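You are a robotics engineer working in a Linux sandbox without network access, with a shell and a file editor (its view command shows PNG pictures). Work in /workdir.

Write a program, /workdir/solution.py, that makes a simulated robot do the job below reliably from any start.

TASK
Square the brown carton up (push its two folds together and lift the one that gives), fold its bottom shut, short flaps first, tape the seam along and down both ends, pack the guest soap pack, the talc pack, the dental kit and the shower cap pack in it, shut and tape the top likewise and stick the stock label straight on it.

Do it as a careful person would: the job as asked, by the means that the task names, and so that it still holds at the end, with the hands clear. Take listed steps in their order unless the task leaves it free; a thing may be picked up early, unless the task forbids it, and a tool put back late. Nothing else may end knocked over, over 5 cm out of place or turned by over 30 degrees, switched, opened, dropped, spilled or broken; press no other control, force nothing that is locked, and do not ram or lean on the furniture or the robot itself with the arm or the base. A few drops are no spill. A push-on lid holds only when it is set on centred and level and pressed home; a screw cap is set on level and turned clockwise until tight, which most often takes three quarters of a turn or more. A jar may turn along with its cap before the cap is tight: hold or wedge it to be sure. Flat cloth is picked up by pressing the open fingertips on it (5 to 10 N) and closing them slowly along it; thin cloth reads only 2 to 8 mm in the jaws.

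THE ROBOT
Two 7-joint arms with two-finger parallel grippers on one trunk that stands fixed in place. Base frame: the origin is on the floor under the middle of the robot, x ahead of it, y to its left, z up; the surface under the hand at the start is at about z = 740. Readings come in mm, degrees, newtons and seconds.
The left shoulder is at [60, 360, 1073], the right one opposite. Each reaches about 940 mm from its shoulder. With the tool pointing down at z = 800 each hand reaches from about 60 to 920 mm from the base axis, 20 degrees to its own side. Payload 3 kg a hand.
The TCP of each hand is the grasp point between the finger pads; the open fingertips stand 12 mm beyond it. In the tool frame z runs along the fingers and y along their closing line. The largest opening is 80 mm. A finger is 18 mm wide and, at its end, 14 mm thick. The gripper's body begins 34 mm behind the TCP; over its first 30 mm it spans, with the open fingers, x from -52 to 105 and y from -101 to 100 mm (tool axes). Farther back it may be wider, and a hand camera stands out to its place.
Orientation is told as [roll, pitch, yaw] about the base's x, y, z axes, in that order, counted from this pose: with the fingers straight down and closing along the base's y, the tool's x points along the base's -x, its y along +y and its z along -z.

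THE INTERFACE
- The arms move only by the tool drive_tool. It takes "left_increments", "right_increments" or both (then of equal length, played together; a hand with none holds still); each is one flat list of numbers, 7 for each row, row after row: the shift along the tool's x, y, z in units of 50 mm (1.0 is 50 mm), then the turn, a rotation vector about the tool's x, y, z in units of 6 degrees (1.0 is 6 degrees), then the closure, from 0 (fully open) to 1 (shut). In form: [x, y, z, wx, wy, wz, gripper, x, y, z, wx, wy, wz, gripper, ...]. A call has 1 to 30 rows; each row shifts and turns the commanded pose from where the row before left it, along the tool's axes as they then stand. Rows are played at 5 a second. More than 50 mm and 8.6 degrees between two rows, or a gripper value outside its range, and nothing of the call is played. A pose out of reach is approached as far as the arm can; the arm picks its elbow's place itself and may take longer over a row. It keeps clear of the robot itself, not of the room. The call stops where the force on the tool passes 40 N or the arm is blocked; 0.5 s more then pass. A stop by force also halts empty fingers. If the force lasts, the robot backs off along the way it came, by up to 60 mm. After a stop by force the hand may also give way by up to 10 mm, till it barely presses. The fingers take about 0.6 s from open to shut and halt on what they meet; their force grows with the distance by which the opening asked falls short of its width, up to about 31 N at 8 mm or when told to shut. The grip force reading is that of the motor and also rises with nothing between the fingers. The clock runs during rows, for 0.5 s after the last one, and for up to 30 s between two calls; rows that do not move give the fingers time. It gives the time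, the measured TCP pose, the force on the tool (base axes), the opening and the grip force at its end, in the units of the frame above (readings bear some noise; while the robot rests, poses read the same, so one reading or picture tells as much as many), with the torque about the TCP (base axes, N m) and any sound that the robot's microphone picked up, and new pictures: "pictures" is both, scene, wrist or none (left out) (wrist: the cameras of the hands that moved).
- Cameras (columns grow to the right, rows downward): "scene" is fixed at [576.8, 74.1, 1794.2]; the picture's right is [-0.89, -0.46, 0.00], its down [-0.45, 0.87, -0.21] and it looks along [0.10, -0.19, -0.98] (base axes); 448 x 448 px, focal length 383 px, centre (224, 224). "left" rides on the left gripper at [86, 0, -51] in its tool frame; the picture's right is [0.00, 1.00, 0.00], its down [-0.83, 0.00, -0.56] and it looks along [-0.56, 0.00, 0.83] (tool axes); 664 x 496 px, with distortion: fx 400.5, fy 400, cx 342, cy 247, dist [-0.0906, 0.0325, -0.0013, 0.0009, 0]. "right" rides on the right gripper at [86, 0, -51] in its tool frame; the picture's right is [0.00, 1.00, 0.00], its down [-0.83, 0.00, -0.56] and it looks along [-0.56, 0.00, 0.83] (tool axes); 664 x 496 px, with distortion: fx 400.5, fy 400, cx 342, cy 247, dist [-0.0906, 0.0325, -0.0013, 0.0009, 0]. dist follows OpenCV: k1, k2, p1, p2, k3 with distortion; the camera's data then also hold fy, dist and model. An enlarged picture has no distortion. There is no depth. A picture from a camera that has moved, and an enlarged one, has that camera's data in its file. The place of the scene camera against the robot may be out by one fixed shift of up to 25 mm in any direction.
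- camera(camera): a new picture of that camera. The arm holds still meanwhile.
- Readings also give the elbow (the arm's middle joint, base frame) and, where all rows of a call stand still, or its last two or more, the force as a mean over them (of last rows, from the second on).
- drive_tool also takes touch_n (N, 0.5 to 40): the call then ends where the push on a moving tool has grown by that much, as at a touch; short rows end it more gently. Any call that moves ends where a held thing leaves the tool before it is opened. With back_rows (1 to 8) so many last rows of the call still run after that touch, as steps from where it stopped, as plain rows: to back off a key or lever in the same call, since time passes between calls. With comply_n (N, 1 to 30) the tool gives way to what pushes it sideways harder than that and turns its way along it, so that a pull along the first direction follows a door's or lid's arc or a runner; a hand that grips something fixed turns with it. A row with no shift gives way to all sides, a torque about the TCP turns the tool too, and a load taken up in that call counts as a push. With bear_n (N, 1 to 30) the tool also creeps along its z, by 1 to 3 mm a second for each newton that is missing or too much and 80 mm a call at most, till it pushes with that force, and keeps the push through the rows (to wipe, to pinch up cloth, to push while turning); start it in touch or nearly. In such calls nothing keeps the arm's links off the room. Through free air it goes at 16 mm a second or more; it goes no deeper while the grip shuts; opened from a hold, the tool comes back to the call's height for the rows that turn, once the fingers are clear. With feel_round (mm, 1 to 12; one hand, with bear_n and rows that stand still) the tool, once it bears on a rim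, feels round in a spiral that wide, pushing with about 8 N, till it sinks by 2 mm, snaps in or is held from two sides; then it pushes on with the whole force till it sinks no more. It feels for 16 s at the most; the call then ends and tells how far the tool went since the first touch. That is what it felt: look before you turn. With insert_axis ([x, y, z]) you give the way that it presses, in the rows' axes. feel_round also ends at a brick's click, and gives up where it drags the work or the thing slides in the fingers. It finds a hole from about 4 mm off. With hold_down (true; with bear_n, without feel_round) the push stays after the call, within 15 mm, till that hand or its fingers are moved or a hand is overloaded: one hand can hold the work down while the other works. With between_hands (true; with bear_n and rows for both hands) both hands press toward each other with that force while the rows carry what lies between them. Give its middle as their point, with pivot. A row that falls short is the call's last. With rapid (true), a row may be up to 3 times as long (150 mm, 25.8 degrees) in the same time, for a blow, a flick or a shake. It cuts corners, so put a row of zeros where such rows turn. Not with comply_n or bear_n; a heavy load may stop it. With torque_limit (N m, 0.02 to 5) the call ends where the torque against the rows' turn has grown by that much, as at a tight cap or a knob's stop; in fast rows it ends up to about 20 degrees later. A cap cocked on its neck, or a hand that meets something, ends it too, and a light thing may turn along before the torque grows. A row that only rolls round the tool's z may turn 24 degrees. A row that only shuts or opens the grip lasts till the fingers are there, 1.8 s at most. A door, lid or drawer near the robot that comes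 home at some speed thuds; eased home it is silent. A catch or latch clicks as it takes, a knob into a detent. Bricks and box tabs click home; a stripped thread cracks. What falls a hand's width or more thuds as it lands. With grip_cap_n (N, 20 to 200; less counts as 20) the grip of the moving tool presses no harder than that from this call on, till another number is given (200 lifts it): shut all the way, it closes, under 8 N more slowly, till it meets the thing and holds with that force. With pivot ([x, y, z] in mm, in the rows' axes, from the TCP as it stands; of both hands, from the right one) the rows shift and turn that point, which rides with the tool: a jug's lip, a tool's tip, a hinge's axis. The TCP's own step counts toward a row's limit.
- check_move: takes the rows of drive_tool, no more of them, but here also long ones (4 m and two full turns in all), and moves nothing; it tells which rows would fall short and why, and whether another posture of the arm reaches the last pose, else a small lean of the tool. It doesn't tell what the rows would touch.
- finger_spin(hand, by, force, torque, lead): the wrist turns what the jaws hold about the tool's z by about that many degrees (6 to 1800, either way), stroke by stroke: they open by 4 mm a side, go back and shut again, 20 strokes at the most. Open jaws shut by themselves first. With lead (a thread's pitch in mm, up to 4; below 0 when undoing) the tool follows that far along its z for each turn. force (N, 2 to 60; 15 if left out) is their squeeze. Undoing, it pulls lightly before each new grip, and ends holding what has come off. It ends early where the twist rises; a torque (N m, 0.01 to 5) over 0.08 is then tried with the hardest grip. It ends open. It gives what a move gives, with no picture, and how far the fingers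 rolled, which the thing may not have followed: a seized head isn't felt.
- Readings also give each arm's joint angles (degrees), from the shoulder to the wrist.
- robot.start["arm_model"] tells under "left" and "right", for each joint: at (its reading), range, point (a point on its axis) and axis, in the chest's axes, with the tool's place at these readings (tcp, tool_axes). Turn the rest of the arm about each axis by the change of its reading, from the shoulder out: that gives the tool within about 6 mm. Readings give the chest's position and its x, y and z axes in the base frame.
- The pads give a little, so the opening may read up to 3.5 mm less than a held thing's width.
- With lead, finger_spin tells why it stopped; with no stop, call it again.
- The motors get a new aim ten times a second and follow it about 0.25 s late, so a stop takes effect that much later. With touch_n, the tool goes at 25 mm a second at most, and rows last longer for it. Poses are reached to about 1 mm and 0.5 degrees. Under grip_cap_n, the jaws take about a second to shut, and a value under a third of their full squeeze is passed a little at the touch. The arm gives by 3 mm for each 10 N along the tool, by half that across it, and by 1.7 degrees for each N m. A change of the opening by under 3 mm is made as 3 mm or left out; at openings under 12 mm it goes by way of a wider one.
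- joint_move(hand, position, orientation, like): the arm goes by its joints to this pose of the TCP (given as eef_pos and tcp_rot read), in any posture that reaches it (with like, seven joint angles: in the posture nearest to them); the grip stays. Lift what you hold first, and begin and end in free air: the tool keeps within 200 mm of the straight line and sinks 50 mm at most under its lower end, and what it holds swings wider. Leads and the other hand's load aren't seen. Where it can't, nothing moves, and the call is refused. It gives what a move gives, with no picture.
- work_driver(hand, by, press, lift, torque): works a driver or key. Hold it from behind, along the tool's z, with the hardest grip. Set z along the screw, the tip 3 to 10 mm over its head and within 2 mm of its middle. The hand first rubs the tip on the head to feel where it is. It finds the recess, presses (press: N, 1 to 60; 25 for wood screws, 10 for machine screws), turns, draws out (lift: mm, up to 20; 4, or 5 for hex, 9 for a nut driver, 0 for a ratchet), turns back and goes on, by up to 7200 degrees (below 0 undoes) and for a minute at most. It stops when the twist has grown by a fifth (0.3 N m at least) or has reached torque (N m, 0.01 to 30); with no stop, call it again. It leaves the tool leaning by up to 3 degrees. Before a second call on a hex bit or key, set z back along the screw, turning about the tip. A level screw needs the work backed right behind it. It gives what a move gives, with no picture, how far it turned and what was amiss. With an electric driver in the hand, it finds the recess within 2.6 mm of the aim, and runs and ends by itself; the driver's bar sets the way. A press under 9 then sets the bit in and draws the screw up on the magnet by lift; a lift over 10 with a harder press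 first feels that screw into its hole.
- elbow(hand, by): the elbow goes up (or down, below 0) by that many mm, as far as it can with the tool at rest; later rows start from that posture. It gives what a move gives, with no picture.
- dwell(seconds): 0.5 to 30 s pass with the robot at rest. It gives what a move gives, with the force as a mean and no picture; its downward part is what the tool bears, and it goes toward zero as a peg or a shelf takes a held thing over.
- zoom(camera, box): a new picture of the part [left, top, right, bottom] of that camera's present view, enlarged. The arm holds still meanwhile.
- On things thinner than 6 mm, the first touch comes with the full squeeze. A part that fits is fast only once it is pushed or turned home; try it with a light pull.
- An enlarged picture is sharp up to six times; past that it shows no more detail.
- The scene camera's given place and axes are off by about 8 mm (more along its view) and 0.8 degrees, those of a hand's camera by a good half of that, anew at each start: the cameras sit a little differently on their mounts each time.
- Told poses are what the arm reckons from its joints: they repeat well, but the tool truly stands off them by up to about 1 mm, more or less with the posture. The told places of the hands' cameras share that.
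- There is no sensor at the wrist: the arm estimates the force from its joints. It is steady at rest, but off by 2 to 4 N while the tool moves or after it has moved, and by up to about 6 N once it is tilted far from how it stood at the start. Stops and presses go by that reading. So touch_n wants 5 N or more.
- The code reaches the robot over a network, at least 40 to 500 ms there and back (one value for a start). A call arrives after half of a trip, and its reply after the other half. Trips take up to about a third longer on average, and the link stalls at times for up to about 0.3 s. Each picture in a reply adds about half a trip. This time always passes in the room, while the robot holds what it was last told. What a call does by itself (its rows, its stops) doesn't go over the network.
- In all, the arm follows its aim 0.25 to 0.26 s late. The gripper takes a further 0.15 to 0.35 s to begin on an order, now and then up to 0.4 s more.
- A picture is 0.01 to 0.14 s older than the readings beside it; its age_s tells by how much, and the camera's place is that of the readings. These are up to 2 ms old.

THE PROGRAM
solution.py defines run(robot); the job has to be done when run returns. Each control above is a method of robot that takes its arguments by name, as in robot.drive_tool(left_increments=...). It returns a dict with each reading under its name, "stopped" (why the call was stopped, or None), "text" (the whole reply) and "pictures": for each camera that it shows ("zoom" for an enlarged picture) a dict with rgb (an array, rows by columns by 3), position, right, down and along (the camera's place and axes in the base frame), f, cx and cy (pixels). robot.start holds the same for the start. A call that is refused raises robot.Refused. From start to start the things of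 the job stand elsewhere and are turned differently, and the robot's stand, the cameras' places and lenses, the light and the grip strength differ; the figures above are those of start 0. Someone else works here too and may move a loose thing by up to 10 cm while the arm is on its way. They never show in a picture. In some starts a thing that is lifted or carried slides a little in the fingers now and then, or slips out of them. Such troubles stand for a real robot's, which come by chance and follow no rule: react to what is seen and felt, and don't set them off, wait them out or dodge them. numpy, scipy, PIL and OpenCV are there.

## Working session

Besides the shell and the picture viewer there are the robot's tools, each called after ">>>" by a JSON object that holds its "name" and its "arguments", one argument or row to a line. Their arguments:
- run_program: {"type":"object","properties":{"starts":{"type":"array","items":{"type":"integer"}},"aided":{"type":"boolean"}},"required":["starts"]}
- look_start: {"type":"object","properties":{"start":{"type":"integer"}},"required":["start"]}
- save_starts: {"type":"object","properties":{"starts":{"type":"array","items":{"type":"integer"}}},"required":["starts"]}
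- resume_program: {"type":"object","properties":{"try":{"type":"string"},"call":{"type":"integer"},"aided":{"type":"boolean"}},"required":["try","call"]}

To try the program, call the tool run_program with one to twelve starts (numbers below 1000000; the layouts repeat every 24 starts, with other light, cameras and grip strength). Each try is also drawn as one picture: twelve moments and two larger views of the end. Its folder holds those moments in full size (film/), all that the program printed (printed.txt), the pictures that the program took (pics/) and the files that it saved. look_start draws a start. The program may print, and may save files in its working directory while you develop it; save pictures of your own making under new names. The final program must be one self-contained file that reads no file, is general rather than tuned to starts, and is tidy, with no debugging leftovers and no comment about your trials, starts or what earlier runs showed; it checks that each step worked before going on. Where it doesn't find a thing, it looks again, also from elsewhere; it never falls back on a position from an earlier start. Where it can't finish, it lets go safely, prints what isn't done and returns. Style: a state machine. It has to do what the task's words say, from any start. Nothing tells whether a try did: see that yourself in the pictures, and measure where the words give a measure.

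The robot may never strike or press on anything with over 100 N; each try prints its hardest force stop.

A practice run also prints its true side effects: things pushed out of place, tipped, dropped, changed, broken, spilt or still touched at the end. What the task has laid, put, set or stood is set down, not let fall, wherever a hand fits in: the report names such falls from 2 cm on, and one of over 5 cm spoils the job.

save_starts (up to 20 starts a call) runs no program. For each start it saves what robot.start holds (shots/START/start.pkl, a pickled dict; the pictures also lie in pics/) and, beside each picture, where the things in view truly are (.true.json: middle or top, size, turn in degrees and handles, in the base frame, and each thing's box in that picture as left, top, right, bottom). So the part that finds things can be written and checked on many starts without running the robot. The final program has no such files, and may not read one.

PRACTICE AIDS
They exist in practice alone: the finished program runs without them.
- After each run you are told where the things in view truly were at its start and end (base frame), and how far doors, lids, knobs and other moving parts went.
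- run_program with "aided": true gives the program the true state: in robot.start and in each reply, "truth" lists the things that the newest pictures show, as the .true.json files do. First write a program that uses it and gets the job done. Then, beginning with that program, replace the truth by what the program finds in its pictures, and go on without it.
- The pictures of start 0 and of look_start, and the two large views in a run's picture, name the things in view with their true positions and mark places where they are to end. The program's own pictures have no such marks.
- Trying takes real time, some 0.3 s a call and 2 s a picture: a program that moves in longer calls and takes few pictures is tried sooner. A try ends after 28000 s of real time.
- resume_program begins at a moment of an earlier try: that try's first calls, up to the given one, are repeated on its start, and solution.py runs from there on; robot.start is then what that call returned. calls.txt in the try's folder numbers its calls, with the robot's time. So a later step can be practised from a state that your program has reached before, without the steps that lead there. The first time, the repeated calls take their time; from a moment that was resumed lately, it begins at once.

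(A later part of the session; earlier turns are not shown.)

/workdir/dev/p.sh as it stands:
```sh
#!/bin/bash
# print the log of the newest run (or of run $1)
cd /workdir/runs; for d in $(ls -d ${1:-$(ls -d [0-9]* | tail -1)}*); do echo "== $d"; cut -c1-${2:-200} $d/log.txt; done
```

```bash
cd /workdir; dev/p.sh 080_start10 330; dev/p.sh 080_start3 330 | cut -c1-330 | head -70
```

```text
== 080_start10
[survey 0]    front 517.0 left 399.0 Q [ 657. -170.] W [ 647. -150.] 0; brown  [-5.2  1.4] 0.1 blue t [0.8 1.2] -0.8 stock  [0.8 2.9] 0.7 talc p [-1.2  2. ] -0.3 guest  [-1.4  0.9] -0.8 shower [-2.   0.7] 0.4 dental [-1.6  0.9] 0.3
[clear_space 6]  pack gues [591. -33.] 95 (84, 54, 32) s=0.75[clear_space 16]  pack dent [728.  -6.] 28 (125, 36, 28) s=0.72[clear_space 26][drag 26]  fits 0.56 0.56  C [ 660. -235.] 35 s=0.56 a=0 e=[-0.8 -1. ] -0.2 W=2 B[0 -0 . 0] T[0 -0 . .] t0
[drag 38]  fits 0.58 0.58  C [ 659. -172.] 4 s=0.58 a=0 e=[-1.  -0.5] -0.1 W=2 B[0 0 . 0] T[0 0 . 0] t0
[square 41] between_hands=18.350 between_hands=18.350 between_hands=25.662 between_hands=25.662 between_hands=28.588 between_hands=3.610[set_walls 51]Trouble in set_walls: there is nothing to press on
[recover 59][size_up 65]  fits 0.28 0.31 0.34 0.35 0.30 0.30 0.24 0.22 0.23 0.20 0.13 0.16 0.16 0.15 0.17 0.20  fits 0.41 0.41 0.39 0.38 0.41 0.41 0.33 0.33 0.37 0.37 0.36 0.36 0.42 0.42 0.41 0.41  C [ 661. -173.] 4 s=0.42 a=72 e=[ 0.6 -5.1] -0.3 W=18.7 B[. -0 . 0] T[. . . .] t0
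[set_walls 74]Trouble in set_walls: there is nothing to press on
[recover 82][size_up 88]  fits 0.26 0.27 0.35 0.35 0.31 0.31 0.24 0.21 0.21 0.20 0.13 0.19 0.15 0.15 0.17 0.20  fits 0.40 0.40 0.38 0.38 0.42 0.42 0.33 0.33 0.36 0.36 0.35 0.35 0.42 0.42 0.42 0.42  C [ 661. -175.] 4 s=0.42 a=24 e=[ 0.5 -5.3] 0.5 W=18.8 B[. -0 . 0] T[. . . .] t0
[set_walls 97][size_up 110]  fits 0.15 0.21 0.14 0.23 0.13 0.23 0.18 0.20 0.24 0.20 0.26 0.26 0.25 0.25 0.45 0.45  C [ 661. -178.] 4 s=0.45 a=90  W=92 B[0 -0 . 0] T[0 0 . 0] 
[stand_up 113] between_hands=-0.794 between_hands=7.183[check_standing 120]  fits 0.51 0.51  C [ 664. -183.] 5 s=0.51 a=90 e=[ 1.5 -4.7] 1.2 W=90.5 B[0 -0 0 0] T[0 0 . .] t90
 flap_edges=0.129[fold_short 124][check_short_flaps 130]  fits 0.51 0.51  C [ 664. -179.] 2 s=0.51 a=90 e=[0.3 3.1] -1.7 W=90.5 B[87 86 0 0] T[0 0 . .] t90
 shows=1.000 shows=1.000 flap_edges=0.331[turn_carton 133][check_place 141]  fits 0.52 0.52  C [ 636. -146.] -1 s=0.52 a=90 e=[-2.9  3.7] -0.6 W=87.5 B[87 . -0 0] T[0 . 1 0] t90
[fold_long 144][take_gun 160]  gun [ 814. -562.] 35 s=0.80[tape 166]Trouble in tape: the roller does not meet the carton
[recover 183][check_gun 195]  gun [ 818. -560.] 35 s=0.81[check_tape 197]  fits 0.54 0.54  C [ 629. -142.] 0 s=0.54 a=90 e=[-3.8  4.3] 0.0 W=87.7 B[89 . 53 53] T[0 . 1 1] t90
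[fold_long 200][take_gun 216]  gun [ 818. -560.] 35 s=0.81[tape 222]
    #223 R p=[ 775. -370.  867.] e=[0. 0. 0.] F=[ 1.7 -3.2 -0.5] o=0.0  stopped in row 26 (right hand): the held thing left the tool; the commanded pose is now the measured oneTrouble in tape: stopped in row 26 (right hand): the held thing left the tool; the commanded pose is now the measured one
[recover 223][check_gun 229]  gun [ 767. -384.] -54 s=0.00  gun [ 767. -381.] -53 s=0.86  gun [ 765. -383.] -54 s=0.79[fetch_gun 236][check_gun 245]  gun [ 814. -560.] 35 s=0.80[check_tape 247]  fits 0.54 0.54  C [ 625. -139.] -0 s=0.54 a=90 e=[-2.9  4.5] -0.3 W=87.4 B[89 . 53 53] T[0 . 1 1] t90
[fold_long 250][take_gun 266]  gun [ 814. -560.] 35 s=0.80[tape 272] meet_wall=122.000 meet_wall=-112.000[check_gun 317]  gun [ 817. -559.] 35 s=0.81[check_tape 319]  fits 0.51 0.51  C [ 635. -137.] -1 s=0.51 a=90 e=[2.3 5. ] 0.3 W=92.3 B[89 89 53 50] T[. . 1 1] t90
[fold_long 322][take_gun 338]  gun [ 817. -559.] 35 s=0.80[tape 344] meet_wall=112.000 meet_wall=-118.000[check_gun 393]  gun [ 820. -558.] 35 s=0.81[check_tape 395]  fits 0.52 0.52  C [ 637. -137.] 1 s=0.52 a=90 e=[2.3 4.4] 0.7 W=92.4 B[89 . 53 52] T[. 0 1 1] t90
[fold_long 398][take_gun 414]  gun [ 820. -558.] 35 s=0.81[tape 420] meet_wall=110.000 meet_wall=-122.000[check_gun 470]  gun [ 827. -556.] 35 s=0.81[check_tape 472]  fits 0.51 0.52  C [ 647. -137.] 5 s=0.51 a=90 e=[1.8 3.7] 0.6 W=92.2 B[89 89 53 53] T[. . 2 0] t90
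[fold_long 475][take_gun 491]  gun [ 827. -556.] 35 s=0.81[tape 497]Trouble in tape: the roller does not meet the carton
[recover 514][check_gun 526]  gun [ 829. -554.] 35 s=0.81[check_tape 528]  fits 0.52 0.52  C [ 641. -135.] 4 s=0.52 a=90 e=[0.6 3.5] -1.3 W=91.3 B[88 . 53 53] T[0 . 1 1] t90
[give_up 531]Not done: shut and tape the bottom; pack the talc pack; pack the guest soap pack; pack the shower cap pack; pack the dental kit; shut and tape the top; stick the label on
END 537 1183.0
== 080_start3
[survey 0]    front 520.0 left 450.0 Q [ 660. -160.] W [ 650. -150.] 0; brown  [-6.2  2.1] 0.6 blue t [ 1.  -2.4] -0.8 stock  [-4.8  5.7] 0.2 talc p [-0.3  4.3] -0.2 guest  [-1.4  5.3] 0.8 shower [-2.1  4.2] 0.7 dental [-1.5  2.8] 0.3
[clear_space 6]  pack dent [601.  68.] 149 (125, 36, 28) s=0.73[clear_space 16][drag 16]  fits 0.55 0.55  C [ 646. -175.] 34 s=0.55 a=0 e=[-1.6  0.8] 0.2 W=2 B[0 -0 . 0] T[0 -0 . 0] t0
[drag 29]  fits 0.58 0.58  C [ 662. -158.] 4 s=0.58 a=0 e=[-0.8  1.6] -0.4 W=2 B[0 0 . 0] T[0 -0 . 0] t0
[square 32] between_hands=19.505 between_hands=19.505 between_hands=27.590 between_hands=5.679[set_walls 41][size_up 55]  fits 0.14 0.21 0.12 0.22 0.13 0.22 0.16 0.21 0.19 0.18 0.21 0.21 0.25 0.25 0.45 0.45  C [ 663. -159.] 4 s=0.45 a=90  W=92.1 B[0 0 . 0] T[0 -0 . 0] 
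[stand_up 58] between_hands=0.302 between_hands=9.343[check_standing 65]  fits 0.51 0.51  C [ 660. -154.] 4 s=0.51 a=90 e=[-2.5  5.3] 1.2 W=90.5 B[0 0 0 0] T[0 -0 . .] t90
 flap_edges=0.118[fold_short 69][check_short_flaps 75]  fits 0.53 0.53  C [ 665. -156.] 4 s=0.53 a=90 e=[ 1.2 -3.1] 0.6 W=90.9 B[86 86 0 0] T[0 -0 . .] t90
 shows=1.000 shows=1.000 flap_edges=0.425[turn_carton 78][check_place 86]  fits 0.52 0.52  C [ 654. -148.] -0 s=0.52 a=90 e=[3.  0.5] -0.3 W=88.9 B[86 . 0 0] T[. -0 0 0] t90
[fold_long 89][take_gun 105]  gun [ 779. -625.] 25 s=0.82[tape 111] meet_wall=108.000 meet_wall=-124.000[check_gun 160]  gun [ 781. -624.] 24 s=0.81[check_tape 162]  fits 0.56 0.56  C [ 659. -146.] -2 s=0.56 a=90 e=[1.1 3.5] -1.6 W=90.7 B[88 . 53 49] T[. -0 1 1] t90
[fold_long 165][take_gun 181]  gun [ 782. -624.] 24 s=0.82[tape 187] meet_wall=114.000 meet_wall=-120.000[check_gun 232]  gun [ 781. -623.] 24 s=0.81[check_tape 234]  fits 0.53 0.53  C [ 661. -144.] -1 s=0.53 a=90 e=[2.5 2. ] -0.6 W=90 B[90 90 90 90] T[. . 1 1] t90
[fold_long 237][take_gun 253]  gun [ 781. -623.] 24 s=0.81[tape 259] meet_wall=110.000 meet_wall=-118.000[check_gun 307]  gun [ 783. -622.] 24 s=0.81[check_tape 309]  fits 0.52 0.52  C [ 661. -145.] -0 s=0.52 a=90 e=[1.5 1.2] -0.4 W=90 B[90 90 90 90] T[. . 1 1] t90
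[fold_long 312][take_gun 328]  gun [ 783. -622.] 24 s=0.81[tape 334] meet_wall=110.000 meet_wall=-118.000[check_gun 382]  gun [ 784. -621.] 23 s=0.81[check_tape 384]  fits 0.54 0.54  C [ 662. -145.] -0 s=0.54 a=90 e=[3.1 2.2] -0.1 W=89.9 B[90 90 90 90] T[. . 0 1] t90
[fold_long 387][take_gun 403]  gun [ 785. -621.] 23 s=0.81[tape 409] meet_wall=110.000 meet_wall=-118.000[check_gun 458]  gun [ 787. -621.] 22 s=0.82[check_tape 460]  fits 0.54 0.54  C [ 663. -145.] -0 s=0.54 a=90 e=[2.9 1.2] -0.1 W=89.9 B[90 90 90 90] T[. . 1 1] t90
 shows=1.000[flip 463] between_hands=1.050 between_hands=11.006[check_flip 472]  fits 0.60 0.60  C [ 686. -144.] -8 s=0.60 a=90 e=[0.5 2.3] -0.8 W=90 B[. . 90 90] T[0 -0 1 0] t90
 shows=0.000[splay 475][check_splay 479]  fits 0.57 0.57  C [ 686. -143.] -8 s=0.57 a=90 e=[2.1 0.6] -0.1 W=90 B[. . . 90] T[0 -0 -37 -38] t90
 flap_edges=0.181[turn_carton 482][check_place 489]  fits 0.58 0.58  C [ 650. -146.] -1 s=0.58 a=90 e=[1.  3.7] -1.2 W=90 B[90 90 . .] T[-0 -0 -37 -37] t90
[splay 492][check_splay 496]  fits 0.56 0.56  C [ 646. -142.] -2 s=0.56 a=90 e=[1.4 4.3] -1.5 W=90 B[90 90 . .] T[-37 -38 -37 -37] t90
 flap_edges=0.086[pack 499]  pack talc [808. 294.] 34 (88, 48, 34) s=0.62
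    #508 L p=[ 652. -191.  813.] e=[ 0.  -0.5 -0.8] F=[-1.4  0.8  1.3] o=47.2 ripsnap the left forearm leant on something, up to 5 N
    #510 L p=[ 653. -191.  807.] e=[-0.5  0.3 -0.4] F=[-1.6  0.5  2.5] o=57.0 ripsnap the left forearm leant on something, up to 4 N[check_pack 512]  fits 0.53 0.53  C [ 663. -161.] -9 s=0.53 a=90 e=[-0.1  2.8] 0.2 W=90 B[90 90 . .] T[-37 -38 -37 -38] t90 tal=[40, -18, 24]t0
 shows=0.152[pack 515]  pack gues [745. 183.] 15 (84, 54, 32) s=0.62[check_pack 528]  fits 0.56 0.56  C [ 664. -162.] -10 s=0.56 a=90 e=[1.3 2.9] -0.7 W=90 B[90 90 . .] T[-37 -38 -37 -37] t90 tal=[44, -18, 24]t0 gue=[-17, 7, 22]t4
 shows=0.123[pack 531]  pack show [611. 181.] 71 (70, 50, 28) s=0.68[check_pack 544]  fits 0.55 0.55  C [ 664. -162.] -10 s=0.55 a=90 e=[1.3 2.9] -0.7 W=90 B[90 90 . .] T[-37 -38 -37 -37] t90 tal=[45, -18, 24]t0 gue=[-17, 7, 22]t4 sho=[-7, 7, 54]t3
 shows=0.141[pack 547]  pack dent [616. 301.] 180 (125, 36, 28) s=0.71Trouble in pack: the dental kit is not in the fingers
[recover 553][check_pack 559]  fits 0.56 0.56  C [ 664. -162.] -10 s=0.56 a=90 e=[1.3 2.9] -0.7 W=90 B[90 90 . .] T[-37 -38 -37 -37] t90 tal=[45, -18, 24]t0 gue=[-17, 7, 22]t4 sho=[-7, 7, 54]t3
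 shows=0.000[pack 562]  pack dent [643. 207.] 0 (125, 36, 28) s=0.71  pack dent [641. 206.] 179 (125, 36, 28) s=0.74[check_pack 580]  fits 0.56 0.56  C [ 664. -162.] -10 s=0.56 a=90 e=[1.3 2.9] -0.6 W=90 B[90 90 . .] T[-37 -38 -37 -37] t90 tal=[43, -18, 25]t7 gue=[-17, 7, 22]t4 sho=[-10, 8, 53]t0 den=[-4, 8, 81]t0
 shows=0.201[fold_short 583][check_short_flaps 589]  fits 0.57 0.57  C [ 665. -161.] -9 s=0.57 a=90 e=[0.5 3.6] -0.9 W=90 B[90 . . .] T[88 84 -37 -37] t90 tal=[44, -19, 24]t1 gue=[-16, 7, 22]t4 sho=[-8, 7, 54]t2 den=[-4, 8, 82]t2
 shows=1.000 shows=1.000 flap_edges=0.555[turn_carton 592][check_place 599]  fits 0.54 0.54  C [ 648. -149.] 0 s=0.54 a=90 e=[1.7 0.8] 0.3 W=90 B[. . 90 90] T[88 84 -37 -30] t90 tal=[44, -18, 24]t2 gue=[-16, 7, 22]t4 sho=[-8, 7, 54]t2 den=[-4, 8, 82]t2
[fold_long 603][take_gun 619]  gun [ 786. -621.] 22 s=0.81[tape 625] meet_wall=106.000Trouble in tape: the roller does not meet the carton
[recover 671]
    #673 R p=[ 650. -495. 1033.] e=[0. 0. 0.] F=[-0.5 -1.  -0.6] o=0.0 thud stopped in row 13 (right hand): the held thing left the tool; the commanded pose is now the measured oneTrouble in recover: stopped in row 13 (right hand): the held thing left the tool; the commanded pose is now the measured one
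[recover 673][check_gun 679]  gun [ 741. -610.] 29 s=0.00  gun [ 594. -542.] 8 s=0.88  gun [ 594. -542.] 8 s=0.81[fetch_gun 686][check_gun 695]  gun [ 779. -630.] 24 s=0.81[check_tape 697]  fits 0.58 0.58  C [ 648. -148.] -0 s=0.58 a=90 e=[1.7 1.3] -0.3 W=90 B[. . 90 90] T[88 87 53 53] t90 tal=[42, -19, 25]t7 gue=[-16, 7, 22]t4 
[fold_long 700][take_gun 716]  gun [ 778. -630.] 24 s=0.82[tape 722]Trouble in tape: the roller does not meet the carton
[recover 739][check_gun 751]  gun [ 783. -628.] 24 s=0.82[check_tape 753]  fits 0.58 0.58  C [ 645. -147.] -1 s=0.58 a=90 e=[1.1 1. ] 0.4 W=90 B[. . 90 90] T[88 87 53 53] t90 tal=[43, -18, 25]t8 gue=[-16, 8, 22]t4 sho=[-9, 8, 53]t1 den=[-4, 9, 81]t1
[fold_long 756][take_gun 773]  gun [ 783. -628.] 24 s=0.81[tape 779]
    #780 R p=[ 822. -306.  945.] e=[0. 0. 0.] F=[-0.3 -3.5 -1.2] o=0.0  stopped in row 27 (right hand): the held thing left the tool; the commanded pose is now the measured oneTrouble in tape: stopped in row 27 (right hand): the held thing left the tool; the commanded pose is now the measured one
[recover 780][check_gun 786]  gun [ 769. -651.] 10 s=0.00  gun [ 776. -248.] -3 s=0.00  gun [ 808. -206.] -109 s=0.00  gun [ 795. -208.] -87 s=0.78  gun [ 775. -255.] 8 s=0.00  gun [ 813. -210.] -107 s=0.00  gun [ 809. -209.] -108 s=0.00  gun [ 795. -208.] -87 s=0.79  gun [ 775. -255.] 8 s=0.00  gun [ 777. -248.] -3 s=0.00  gun 
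 roll [ 773.2 -298.7  789.4][check_gun 847]  gun [ 690. -460.] -99 s=0.82  gun [ 690. -461.] -99 s=0.82[fetch_gun 851][check_gun 860]  gun [ 778. -630.] 24 s=0.81[check_tape 862]  fits 0.58 0.58  C [ 642. -147.] -1 s=0.58 a=90 e=[2.1 1.1] 0.1 W=90 B[. . 90 90] T[88 87 53 53] t90 tal=[41, -18, 25]t9 gue=[-17, 8, 22]t4 sho=[-11, 8
[fold_long 866][take_gun 882]  gun [ 778. -629.] 24 s=0.82[tape 888] meet_wall=108.000 meet_wall=-120.000[check_gun 934]  gun [ 781. -629.] 24 s=0.82[check_tape 936]  fits 0.60 0.60  C [ 642. -148.] -1 s=0.60 a=90 e=[0.4 1.4] 0.4 W=90 B[. . 90 90] T[90 90 90 90] t90 tal=[41, -18, 25]t10 gue=[-17, 7, 22]t4 sho=[-13, 8, 52]t2 den=
[fold_long 939][take_gun 955]  gun [ 781. -629.] 24 s=0.81[tape 961]
    #962 R p=[ 723. -483.  814.] e=[0. 0. 0.] F=[-0.6 -2.8 -1. ] o=0.0  stopped in row 8 (right hand): the held thing left the tool; the commanded pose is now the measured oneTrouble in tape: stopped in row 8 (right hand): the held thing left the tool; the commanded pose is now the measured one
[recover 962][check_gun 968]  gun [ 760. -527.] -8 s=0.78  gun [ 758. -527.] -8 s=0.82[fetch_gun 972][check_gun 981]  gun [ 778. -629.] 24 s=0.81[check_tape 983]  fits 0.58 0.58  C [ 643. -148.] -1 s=0.58 a=90 e=[1.9 1.4] 0.1 W=90 B[. . 90 90] T[90 90 90 90] t90 tal=[40, -18, 25]t10 gue=[-17, 7, 22]t4 sho=[-13, 8, 52]t3 den=[-6,
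[fold_long 986][take_gun 1002]  gun [ 778. -629.] 24 s=0.82[tape 1008] meet_wall=114.000 meet_wall=-118.000[check_gun 1055]  gun [ 780. -629.] 23 s=0.82[check_tape 1057]  fits 0.56 0.56  C [ 640. -148.] -1 s=0.56 a=90 e=[-3.   0.7] 0.4 W=90.1 B[. . 90 90] T[90 90 90 90] t90 tal=[44, -18, 24]t0 gue=[-15, 8, 22]t4 sho=[-11, 8, 51]
 shows=1.000[take_label 1060] bed=0.03[lay_label 1071][smooth_label 1086][check_label 1097]  fits 0.52 0.52  C [ 631. -148.] 1 s=0.52 a=90 e=[-0.4  1.4] 0.1 W=90 B[. . 90 90] T[90 90 90 90] t90 tal=[42, -19, 24]t0 gue=[-16, 8, 21]t4 sho=[-11, 8, 51]t4 den=[-3, 9, 79]t4
END 1100 2546.2
```

```bash
cd /workdir/runs; for s in 1 2 4 7 13 18 20 21 3 10; do echo "== $s"; grep -o '\[tape [0-9]*\][^[]*' 080_start$s/log.txt | cut -c1-80 | tr '\n' ' '; echo; done; for d in 075_start*; do echo "== $d"; grep -o '\[tape [0-9]*\][^[]*' $d/log.txt | cut -c1-80 | tr '\n' ' '; echo; done; cat ../dev/rd.py; cat ../dev/mw.py | head -30
```

```text
== 1
[tape 110] meet_wall=116.000 meet_wall=-114.000 [tape 316] meet_wall=110.000 meet_wall=-120.000 
== 2
[tape 132] meet_wall=116.000 meet_wall=-122.000 [tape 328] meet_wall=118.000 meet_wall=-120.000 
== 4
[tape 119] meet_wall=118.000 [tape 316] meet_wall=116.000 meet_wall=-120.000 
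== 7
[tape 123] meet_wall=118.000 meet_wall=-116.000 [tape 322] meet_wall=118.000 meet_wall=-118.000 
== 13
[tape 145] meet_wall=116.000 meet_wall=-120.000 
== 18
[tape 130] meet_wall=118.000 meet_wall=-116.000 [tape 323] meet_wall=116.000 meet_wall=-118.000 
== 20
[tape 130] meet_wall=116.000 meet_wall=-120.000 [tape 202] meet_wall=112.000 meet_wall=-122.000 [tape 419] meet_wall=118.000 meet_wall=-116.000 [tape 492] meet_wall=114.000 meet_wall=-118.000 
== 21
[tape 142] meet_wall=116.000 meet_wall=-120.000 [tape 337] meet_wall=116.000 meet_wall=-120.000 
== 3
[tape 111] meet_wall=108.000 meet_wall=-124.000 [tape 187] meet_wall=114.000 meet_wall=-120.000 [tape 259] meet_wall=110.000 meet_wall=-118.000 [tape 334] meet_wall=110.000 meet_wall=-118.000 [tape 409] meet_wall=110.000 meet_wall=-118.000 [tape 625] meet_wall=106.000Trouble in tape: the roller does not meet the carton [tape 722]Trouble in tape: the roller does not meet the carton [tape 779] [tape 888] meet_wall=108.000 meet_wall=-120.000 [tape 961] [tape 1008] meet_wall=114.000 meet_wall=-118.000 
== 10
[tape 166]Trouble in tape: the roller does not meet the carton [tape 222] [tape 272] meet_wall=122.000 meet_wall=-112.000 [tape 344] meet_wall=112.000 meet_wall=-118.000 [tape 420] meet_wall=110.000 meet_wall=-122.000 [tape 497]Trouble in tape: the roller does not meet the carton 
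== 075_start0
[tape 121] meet_wall=106.000 meet_wall=-118.000 [tape 322] meet_wall=106.000 meet_wall=-118.000 
== 075_start1

== 075_start10
[tape 120] 
== 075_start13
[tape 132] [tape 180]Trouble in tape: the roller does not meet the carton [tape 247] 
== 075_start16
[tape 119] meet_wall=108.000 meet_wall=-120.000 [tape 319]Trouble in tape: the roller does not meet the carton [tape 375]Trouble in tape: the roller does not meet the carton [tape 432]Trouble in tape: the roller does not meet the carton [tape 488]Trouble in tape: the roller does not meet the carton [tape 545]Trouble in tape: the roller does not meet the carton [tape 601] meet_wall=106.000 meet_wall=-120.000 
== 075_start18
[tape 131] meet_wall=122.000 meet_wall=-118.000 [tape 317] 
== 075_start2
[tape 137] meet_wall=114.000 meet_wall=-122.000 
== 075_start20
[tape 140] 
== 075_start21
[tape 143] meet_wall=120.000 meet_wall=-116.000 [tape 339] meet_wall=120.000 meet_wall=-116.000 
== 075_start4
[tape 119] meet_wall=116.000 meet_wall=-120.000 [tape 314] meet_wall=114.000 meet_wall=-122.000 
# usage: rd.py RUN a b [hands] : readings of calls a..b
import pickle,sys,glob,numpy as np
np.set_printoptions(precision=1,suppress=True,linewidth=200)
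run=sorted(glob.glob(f'/workdir/runs/{sys.argv[1]}'))[-1]
st,log=pickle.load(open(run+'/log.pkl','rb'))
a,b=int(sys.argv[2]),int(sys.argv[3]); hands=sys.argv[4] if len(sys.argv)>4 else 'lr'
for n,s,k,kw,r in log:
    if a<=n<=b and "time_s" in r:
        t=f"{n} {s[:6]} {k[:5]} t={r['time_s']:.0f}"
        for h in ('left','right'):
            if h[0] in hands:
                F=np.array(r.get(h+'_mean force',r[h+'_contact_force']),float)
                t+=f" {h[0].upper()}{np.round(r[h+'_eef_pos'],1)} F{F} o{r[h+'_opening']:.1f}"
                if 'j' in hands: t+=f" j{np.round(r[h+'_joint angles']).astype(int)} e{np.round(r[h+'_elbow']).astype(int)}"
                if 't' in hands: t+=f" T{np.round(r[h+'_torque'],2).tolist()}"
        extra=[l for l in r['text'].split('\n') if not l.startswith(('time_s','left_','right_','chest','left joints','right joints','stops so far','hardest press','heard'))]
        print(t,r.get('heard',''),' / '.join(extra)[:110] if k!='camera' else '')
from ds import *
for run in sys.argv[1:]:
    d=f'/workdir/runs/{run}'; st,log=pickle.load(open(d+'/log.pkl','rb'))
    for f in sorted(glob.glob(d+'/state_*.pkl'),key=lambda f:int(f.split('_')[-1][:-4])):
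        name,S=pickle.load(open(f,'rb'))
        if name!='tape': continue
        job=job_of(S); n0=S['n']; seq={1:[],-1:[]}
        for n,s,k,kw,r in log:
            if n<=n0: continue
            if s!='tape': break
            T=pose(r['right_eef_pos'],Rotation.from_euler('xyz',r['right_tcp_rot'],degrees=True).as_matrix()@DOWN)
            G=inverse(job.carton)@T@inverse(job.grip); p=apply(G,ROLLER); pitch=math.degrees(math.asin(-G[2,0]))
            F=[np.array(r.get(h+'_mean force',r[h+'_contact_force']))@job.carton[:3,0] for h in HANDS]
            if p[2]<job.rim-15 and 95<abs(p[0])<136.5 and (pitch>85 and p[2]<job.rim-40 or pitch<36 and p[2]>job.rim-25): e=int(np.sign(p[0])); seq[e].append((abs(p[0]),-e*F[0],e*F[1],r.get('heard','')))
        for e in (1,-1):
            q=seq[e]
            if e==-1 and len(q)>1 and q[1][0]>131: q=q[1:]
            if q: print(run[4:],'bt'[not job.bottom_up],e,' '.join(f"{x:.0f}:{l-q[0][1]:.1f}/{r-q[0][2]:.0f}{'r' if 'rip' in h else ''}{'S' if 'snap' in h else ''}" for x,l,r,h in q[1:]))
```

```bash
cd /workdir/dev; python3 rd.py 080_start10 160 184 rt | cut -c1-170;  python3 rd.py 080_start10 338 394 rt | cut -c1-150; python3 mw.py 080_start3 080_start10 080_start20 080_start7 | cut -c1-230
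```

```text
160 fold_l drive t=418 R[ 633.1 -476.4 1056.1] F[ 0.6 -0.4 -0.8] o64.1 T[-0.06, 0.05, -0.07]  
161 take_g drive t=422 R[ 763.6 -560.   989.9] F[ 0.2 -0.2  0. ] o80.0 T[-0.13, 0.16, -0.04]  
163 take_g drive t=425 R[ 794.4 -597.6  970.6] F[-0.1 -1.6 -0.1] o80.0 T[-0.02, 0.07, -0.04]  
164 take_g drive t=427 R[ 793.9 -597.7  811.4] F[ 0.3  0.3 -1.3] o56.0 T[-0.24, 0.12, -0.13]  
165 take_g drive t=429 R[ 794.9 -598.   771. ] F[-0.4 -0.5 -0.7] o56.0 T[0.04, 0.03, 0.03]  
166 take_g drive t=431 R[ 794.4 -597.9  771.3] F[-0.2 -0.5 -0.2] o22.0 T[0.1, -0.13, 0.09]  
167 tape drive t=438 R[ 808.7 -381.7  878.7] F[ 0.1 -2.2 -4.7] o22.0 T[0.43, 0.11, -0.07]  
168 tape drive t=442 R[ 812.3 -275.8 1050. ] F[-1.4 -0.7 -4.3] o22.0 T[-0.03, 0.12, -0.14]  
169 tape drive t=444 R[ 807.8 -149.8 1050.5] F[ 0.7 -0.9 -1.9] o22.0 T[-0.42, 0.16, 0.15]  
170 tape drive t=446 R[ 802.  -150.2 1050.6] F[ 0.6 -2.  -3.1] o22.0 T[-0.23, 0.15, 0.12]  
171 tape drive t=447 R[ 794.8 -150.8 1050.9] F[ 3.7 -1.  -4.5] o22.0 T[-0.04, -0.43, -0.13]  
172 tape drive t=448 R[ 792.6 -150.5 1050.4] F[ 5.  -0.1 -3.6] o22.0 T[-0.1, -0.53, 0.0]  
173 tape drive t=450 R[ 791.  -150.4 1050.8] F[ 5.2 -0.6 -3.4] o22.3 T[-0.19, -0.55, 0.04]  
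174 tape drive t=451 R[ 788.5 -150.2 1051. ] F[ 4.2 -1.2 -3.8] o22.6 T[-0.13, -0.54, -0.02]  
175 tape drive t=452 R[ 786.9 -150.5 1050.9] F[ 4.7 -1.  -3.5] o22.6 T[-0.13, -0.57, 0.01]  
176 tape drive t=454 R[ 784.9 -150.6 1050.8] F[ 4.7 -0.9 -3.9] o22.9 T[-0.12, -0.53, 0.02]  
177 tape drive t=455 R[ 782.8 -150.4 1050.8] F[ 4.9 -1.1 -3.5] o23.2 T[-0.14, -0.53, -0.04]  
178 tape drive t=456 R[ 781.3 -150.4 1050.4] F[ 4.7 -0.5 -3.6] o23.2 T[-0.12, -0.57, -0.05]  
179 tape drive t=457 R[ 779.2 -150.1 1050.7] F[ 4.5 -1.1 -3.4] o23.5 T[-0.14, -0.58, -0.11]  
180 tape drive t=459 R[ 777.3 -150.2 1050.5] F[ 4.  -0.7 -3.8] o23.8 T[-0.09, -0.54, -0.17]  
181 tape drive t=460 R[ 775.3 -149.6 1050.5] F[ 3.5 -0.6 -4.2] o23.8 T[0.0, -0.58, -0.24]  
182 tape drive t=461 R[ 773.3 -150.3 1050.7] F[ 3.  -0.3 -3.6] o24.1 T[-0.05, -0.54, -0.29]  
183 tape drive t=462 R[ 771.2 -150.2 1050.3] F[ 4.1 -1.9 -3.8] o24.4 T[-0.02, -0.56, -0.18]  
184 recove drive t=465 R[ 772.2 -150.5 1159.8] F[ 1.  -0.7 -3.6] o22.0 T[-0.14, 0.1, 0.16]  
338 fold_l drive t=782 R[ 631.1 -466.7 1054.9] F[ 0.3  0.1 -0.2] o64.1 T[-0.1, 0.02, -0.05]  
339 take_g drive t=786 R[ 766.5 -559.9  990.4] F[ 0.3 -0.7 -0.6] o80.0 T[-0.04, 0.1, -0.1]  
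341 take_g drive t=788 R[ 796.1 -595.2  969.7] F[0.5 0.7 1.5] o80.0 T[-0.24, 0.16, -0.05]  
342 take_g drive t=790 R[ 797.  -594.4  810.9] F[1.1 0.1 0.6] o56.0 T[-0.07, 0.18, -0.01]  
343 take_g drive t=792 R[ 797.8 -595.1  771.3] F[ 0.1 -0.2  1.2] o56.0 T[-0.01, -0.06, -0.08]  
344 take_g drive t=794 R[ 797.3 -594.7  771.3] F[-0.  -0.2  0.9] o22.0 T[0.16, -0.09, -0.01]  
345 tape drive t=801 R[ 807.9 -372.3  878.4] F[ 0.4 -1.2 -3.1] o22.0 T[0.14, 0.2, -0.01]  
346 tape drive t=805 R[ 811.2 -266.  1050.1] F[ 0.8 -0.6 -3.4] o22.0 T[-0.23, 0.02, 0.08]  
347 tape drive t=807 R[ 807.1 -140.2 1049.8] F[ 0.5 -1.3 -2. ] o22.0 T[-0.25, 0.03, 0.04]  
348 tape drive t=808 R[ 801.5 -141.3 1050.3] F[ 0.5 -1.2 -2.1] o22.0 T[-0.25, 0.04, 0.06]  
349 tape drive t=810 R[ 793.3 -141.6 1050.5] F[ 0.5 -1.1 -3.3] o22.0 T[-0.12, 0.07, 0.12]  
350 tape drive t=811 R[ 791.5 -140.6 1050.5] F[ 1.4 -1.7 -3.1] o22.0 T[-0.17, 0.04, 0.25]  
351 tape drive t=813 R[ 789.9 -141.4 1050.3] F[ 2.1 -0.1 -3.1] o22.0 T[-0.22, -0.14, 0.1]  
352 tape drive t=814 R[ 787.7 -141.6 1050.5] F[ 2.9 -0.4 -2.8] o22.0 T[-0.21, -0.33, -0.02]  
353 tape drive t=815 R[ 786.2 -141.6 1049.8] F[ 3.7  0.2 -3.6] o22.0 T[-0.1, -0.41, -0.01]  
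354 tape drive t=816 R[ 784.8 -141.6 1050.1] F[ 3.7  0.1 -4.7] o22.0 T[0.02, -0.47, 0.01]  
355 tape drive t=818 R[ 782.4 -141.3 1050.6] F[ 4.6 -1.1 -3.4] o22.3 T[-0.09, -0.52, 0.19]  
356 tape drive t=819 R[ 779.9 -141.2 1050.2] F[ 3.3 -1.  -3.9] o22.6 T[-0.11, -0.46, 0.05]  
357 tape drive t=822 R[ 780.  -141.1 1077.6] F[ 3.8  0.3 -3.4] o22.6 T[-0.15, -0.43, 0.0]  
358 tape drive t=827 R[ 740.  -141.4 1120.5] F[ 1.4 -1.  -2.3] o22.0 T[-0.21, 0.11, 0.22]  
359 tape drive t=828 R[ 739.8 -141.3 1118.6] F[ 0.5 -1.1 -1.9] o22.0 T[-0.23, 0.14, 0.14]  
360 tape drive t=830 R[ 740.1 -141.1 1113.1] F[-0.1 -0.2 -1.9] o22.0 T[-0.35, 0.06, 0.1]  
361 tape drive t=831 R[ 740.  -141.3 1109.6] F[ 1.4 -0.9  2.7] o22.0 T[-0.28, 0.07, 0.25]  
362 tape drive t=832 R[ 740.1 -141.  1109.4] F[ 1.1 -0.9  9.1] o22.0 T[-0.24, 0.1, 0.16]  
363 tape drive t=835 R[ 667.1 -139.4 1109.6] F[1.3 1.2 9.7] o22.0 T[0.08, -0.12, 0.11]  
364 tape drive t=840 R[ 666.3 -139.4 1109.1] F[-0.1 -2.   8.9] o22.0 T[0.11, 0.16, 0.14]  
365 tape drive t=842 R[ 666.8 -139.1 1109.1] F[ 0.5 -2.8  9.3] o22.0 T[0.02, 0.2, 0.24]  
366 tape drive t=843 R[ 666.8 -139.1 1109.1] F[ 0.5 -2.7  9.2] o22.0 T[0.0, 0.2, 0.23]  
367 tape drive t=844 R[ 666.7 -139.1 1109.1] F[ 0.6 -2.6  8.9] o22.0 T[0.01, 0.18, 0.23]  
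368 tape drive t=845 R[ 666.7 -139.1 1109.1] F[ 0.6 -2.6  8.8] o22.0 T[0.01, 0.17, 0.22]  
369 tape drive t=846 R[ 666.6 -139.  1109.1] F[ 0.6 -2.6  8.7] o22.0 T[0.02, 0.14, 0.21]  
370 tape drive t=848 R[ 666.6 -139.  1109.1] F[ 0.7 -2.6  8.6] o22.0 T[0.01, 0.15, 0.24]  
371 tape drive t=854 R[ 457.1 -138.3 1091.9] F[ 0.7 -0.6  1.6] o22.3 T[-0.05, -0.24, 0.2]  
372 tape drive t=855 R[ 457.1 -138.2 1091.9] F[ 0.5 -0.5  2. ] o22.3 T[-0.05, -0.24, 0.22]  
373 tape drive t=861 R[ 367.5 -137.2 1022.9] F[-0.4 -1.2 -1.3] o22.0 T[-0.36, 0.24, 0.1]  
374 tape drive t=862 R[ 368.7 -136.9 1023.2] F[-0.3 -1.4 -1.8] o22.0 T[-0.32, 0.18, 0.07]  
375 tape drive t=864 R[ 376.4 -136.6 1023.7] F[-3.4 -0.2 -2.3] o22.0 T[-0.17, 0.38, 0.07]  
376 tape drive t=865 R[ 378.7 -137.2 1023.1] F[-2.8  0.3 -2.7] o22.3 T[-0.13, 0.45, 0.18]  
377 tape drive t=866 R[ 379.8 -137.1 1023.8] F[-4.5 -0.9 -2.8] o22.3 T[-0.08, 0.52, 0.03] rip 
378 tape drive t=868 R[ 382.9 -137.4 1023.8] F[-3.1 -1.4 -2.1] o22.9 T[-0.29, 0.46, 0.15]  
379 tape drive t=869 R[ 384.5 -137.2 1023.4] F[-3.2 -1.  -2.9] o23.2 T[-0.22, 0.51, 0.09]  
380 tape drive t=872 R[ 385.  -137.   997.7] F[-2.5  0.4 -0.4] o23.2 T[-0.31, 0.52, 0.27]  
381 tape drive t=874 R[ 401.2 -137.3 1012.3] F[-3.   0.2 -2.7] o23.2 T[-0.25, 0.29, -0.2]  
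382 tape drive t=876 R[ 410.3 -137.5 1020.3] F[-4.8 -0.9 -3.2] o23.2 T[-0.2, 0.44, -0.13]  
383 tape drive t=878 R[ 421.5 -137.9 1026.9] F[-0.2  0.9 -2.8] o23.2 T[-0.18, 0.28, 0.14]  
384 tape drive t=879 R[ 433.  -138.2 1033.8] F[ 0.  -1.1 -2.3] o23.2 T[-0.3, 0.23, 0.07] snap 
385 tape drive t=881 R[ 403.3 -137.7 1034. ] F[-1.3  0.5 -2.7] o23.2 T[-0.3, 0.24, -0.07]  
386 tape drive t=883 R[ 403.5 -137.6 1033.9] F[-0.6 -0.4 -1.7] o23.2 T[-0.4, 0.23, 0.02]  
387 tape drive t=885 R[ 401.4 -277.6 1033.2] F[ 1.1 -0.5 -3.4] o22.9 T[-0.23, 0.35, 0.28]  
388 tape drive t=892 R[ 778.6 -577.6  790.9] F[ 1.  -0.4 -2. ] o22.0 T[-0.16, -0.1, -0.01]  
389 tape drive t=893 R[ 797.6 -594.1  788.9] F[ 0.5  0.4 -3. ] o22.0 T[-0.31, 0.16, -0.03]  
390 tape drive t=894 R[ 797.  -594.8  792.8] F[ 0.7  0.5 -3.9] o22.0 T[-0.38, 0.16, -0.11]  
391 tape drive t=896 R[ 797.5 -595.3  773. ] F[-0.2  0.7  0.9] o22.0 T[-0.34, -0.13, 0.08]  stopped in row 7 (right hand): the force on the tool chang
392 tape drive t=898 R[ 796.6 -594.9  772.9] F[1.5 0.5 1. ] o49.9 T[-0.34, 0.08, 0.0]  
393 tape drive t=899 R[ 795.4 -594.9  831. ] F[-0.5 -0.7 -0.1] o49.9 T[0.03, 0.01, -0.07]  
394 check_ drive t=902 R[ 767.2 -558.9  989.4] F[ 1.1 -1.2 -0.3] o80.0 T[-0.11, 0.1, 0.1]  
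start3 b 1 126:0.0/1 123:0.0/0 123:0.1/3 123:0.3/4 122:0.3/5 119:0.4/5 118:0.5/4 116:0.6/4 114:0.6/4 112:0.5/5
start3 b -1 129:1.8/3 126:2.1/3
start3 b 1 127:0.0/-0 125:0.1/1 125:0.7/4 124:0.9/5 122:0.9/4 120:1.1/5 118:1.2/5r
start3 b -1 127:0.0/-0 126:0.2/1r 124:1.5/4 122:1.8/5r
start3 b 1 126:-0.1/-0 124:-0.1/-0 123:-0.0/1 123:0.3/3 121:0.6/3 120:0.5/4 118:0.8/4r 117:0.5/4 114:0.6/4
start3 b -1 127:0.1/1 127:0.5/3 125:-0.0/5r 124:0.1/5 123:0.3/6
start3 b 1 126:-0.0/-0 124:-0.0/0 124:0.1/2 123:0.3/3 122:0.6/3 120:0.8/3 118:0.8/4r 117:0.9/4 115:1.2/3
start3 b -1 127:0.2/-0 127:0.6/2 126:1.5/4r 124:1.8/4r 122:1.8/4
start3 b 1 126:-0.1/1 124:-0.2/1 124:-0.2/1 123:-0.1/3 122:0.0/4 120:0.1/4 118:0.0/4r 117:-0.4/4 115:-0.6/4
start3 b -1 126:-0.0/2 126:0.4/3 124:1.1/6r 123:1.5/6 120:1.7/6
start3 t 1 126:-0.1/-1 124:0.0/0 124:0.1/2 123:0.1/3 122:0.1/3 120:0.2/4 118:0.2/4 116:0.1/4 114:0.2/5 112:0.2/5 110:0.2/5
start3 t -1 127:0.1/1 126:0.2/2 124:0.3/3 123:-0.1/4 121:0.5/4 119:0.9/4 117:1.0/4 115:1.1/4 114:1.2/4 111:1.2/4 109:1.3/4 107:1.4/4 105:1.4/4
start3 t 1 127:-0.0/1 125:-0.1/-0 125:0.0/2 124:0.1/3 123:0.1/3 121:0.3/4 120:0.3/4 117:0.3/4 115:0.3/4 114:0.3/4 111:0.4/4 110:0.5/3 108:0.4/4
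start3 t 1 127:0.0/-0 125:0.1/-0 124:0.1/1 124:0.2/2 123:0.3/3 122:0.3/3 120:0.3/3 117:0.4/3r 116:0.4/3 114:0.4/4
start3 t -1 126:0.3/3 125:1.4/4r 124:1.8/5 122:2.2/4
start3 t 1 126:-0.0/-0 124:-0.1/1 124:0.0/3 124:0.1/4 122:0.2/5 121:0.2/5 119:0.1/5r
start3 t -1 127:-0.1/1 125:0.2/1 125:0.4/4r 123:0.7/5 122:0.7/6
start10 b 1 129:0.3/3 127:0.3/4 126:0.7/5 123:1.1/4 122:0.9/4 120:1.1/4 118:0.8/4 116:1.0/4 114:1.0/4 112:1.0/3 110:1.1/3 109:1.2/2 107:1.1/4
start10 b 1 129:1.5/3 128:1.8/4 125:2.1/3
start10 b -1 128:0.1/1 126:0.1/1 125:0.4/3 122:0.4/3 121:0.4/5 118:0.7/4 117:0.9/5r 115:1.2/4
start10 b 1 126:-0.0/-0 124:-0.0/1 123:0.5/2 122:1.3/2 121:1.7/3 120:1.9/3 118:1.7/4 115:2.1/3
start10 b -1 128:0.7/3 126:0.9/3 125:1.5/4r 122:1.5/3 120:1.6/3
start10 b 1 125:-0.1/2 123:-0.1/2 123:0.0/4 122:0.2/5 122:0.2/4 119:0.2/5 117:0.1/4 115:-0.1/4 113:-0.0/5
start10 b -1 129:-0.1/3r 127:0.0/3 125:0.2/3
start10 b 1 126:-0.0/-0 124:-0.0/-1 123:0.1/1 123:0.1/2 122:0.2/2 120:0.6/2 119:0.4/2 116:-0.2/3 115:-0.2/2 112:-0.1/3 110:0.1/2 109:0.1/2 107:-0.1/4
start20 b 1 126:-0.0/-0 125:0.1/1 124:0.1/3 123:0.3/5 122:0.3/5r 120:0.4/5
start20 b -1 127:0.1/-0 127:0.7/3r 125:1.2/4 124:1.6/5
start20 b 1 126:0.0/1 125:0.1/2 125:0.7/4 124:1.5/4 123:1.9/4 121:1.6/5r 120:1.6/5 117:1.6/5
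start20 b -1 127:0.4/2 126:1.9/3r 124:3.0/5
start20 t 1 127:0.1/1 126:0.1/4 126:0.2/5 124:0.3/5 122:0.3/5r
start20 t -1 127:0.1/-0 124:0.1/-0 124:0.4/2 123:1.3/5r 121:1.7/5 120:1.7/5
start20 t 1 126:0.0/0 126:0.1/2 126:0.1/3 125:0.2/4 122:0.3/4r 121:0.2/4 119:0.3/5
start20 t -1 127:0.1/-1 125:0.0/-1 125:0.4/3r 123:1.0/4 122:1.6/5
start7 b 1 128:0.1/1 128:0.1/3 128:0.3/4r 127:1.5/6 126:1.5/6
start7 b -1 127:-0.0/1 125:0.0/0 123:0.1/1 122:0.5/3r 121:1.4/6 120:2.6/8r
start7 t 1 128:0.1/1 128:0.2/2 127:1.0/4r 127:1.6/5 126:2.0/6
start7 t -1 127:-0.0/-0 125:0.0/-0 123:0.1/-0 122:0.5/3r 122:3.0/4
```

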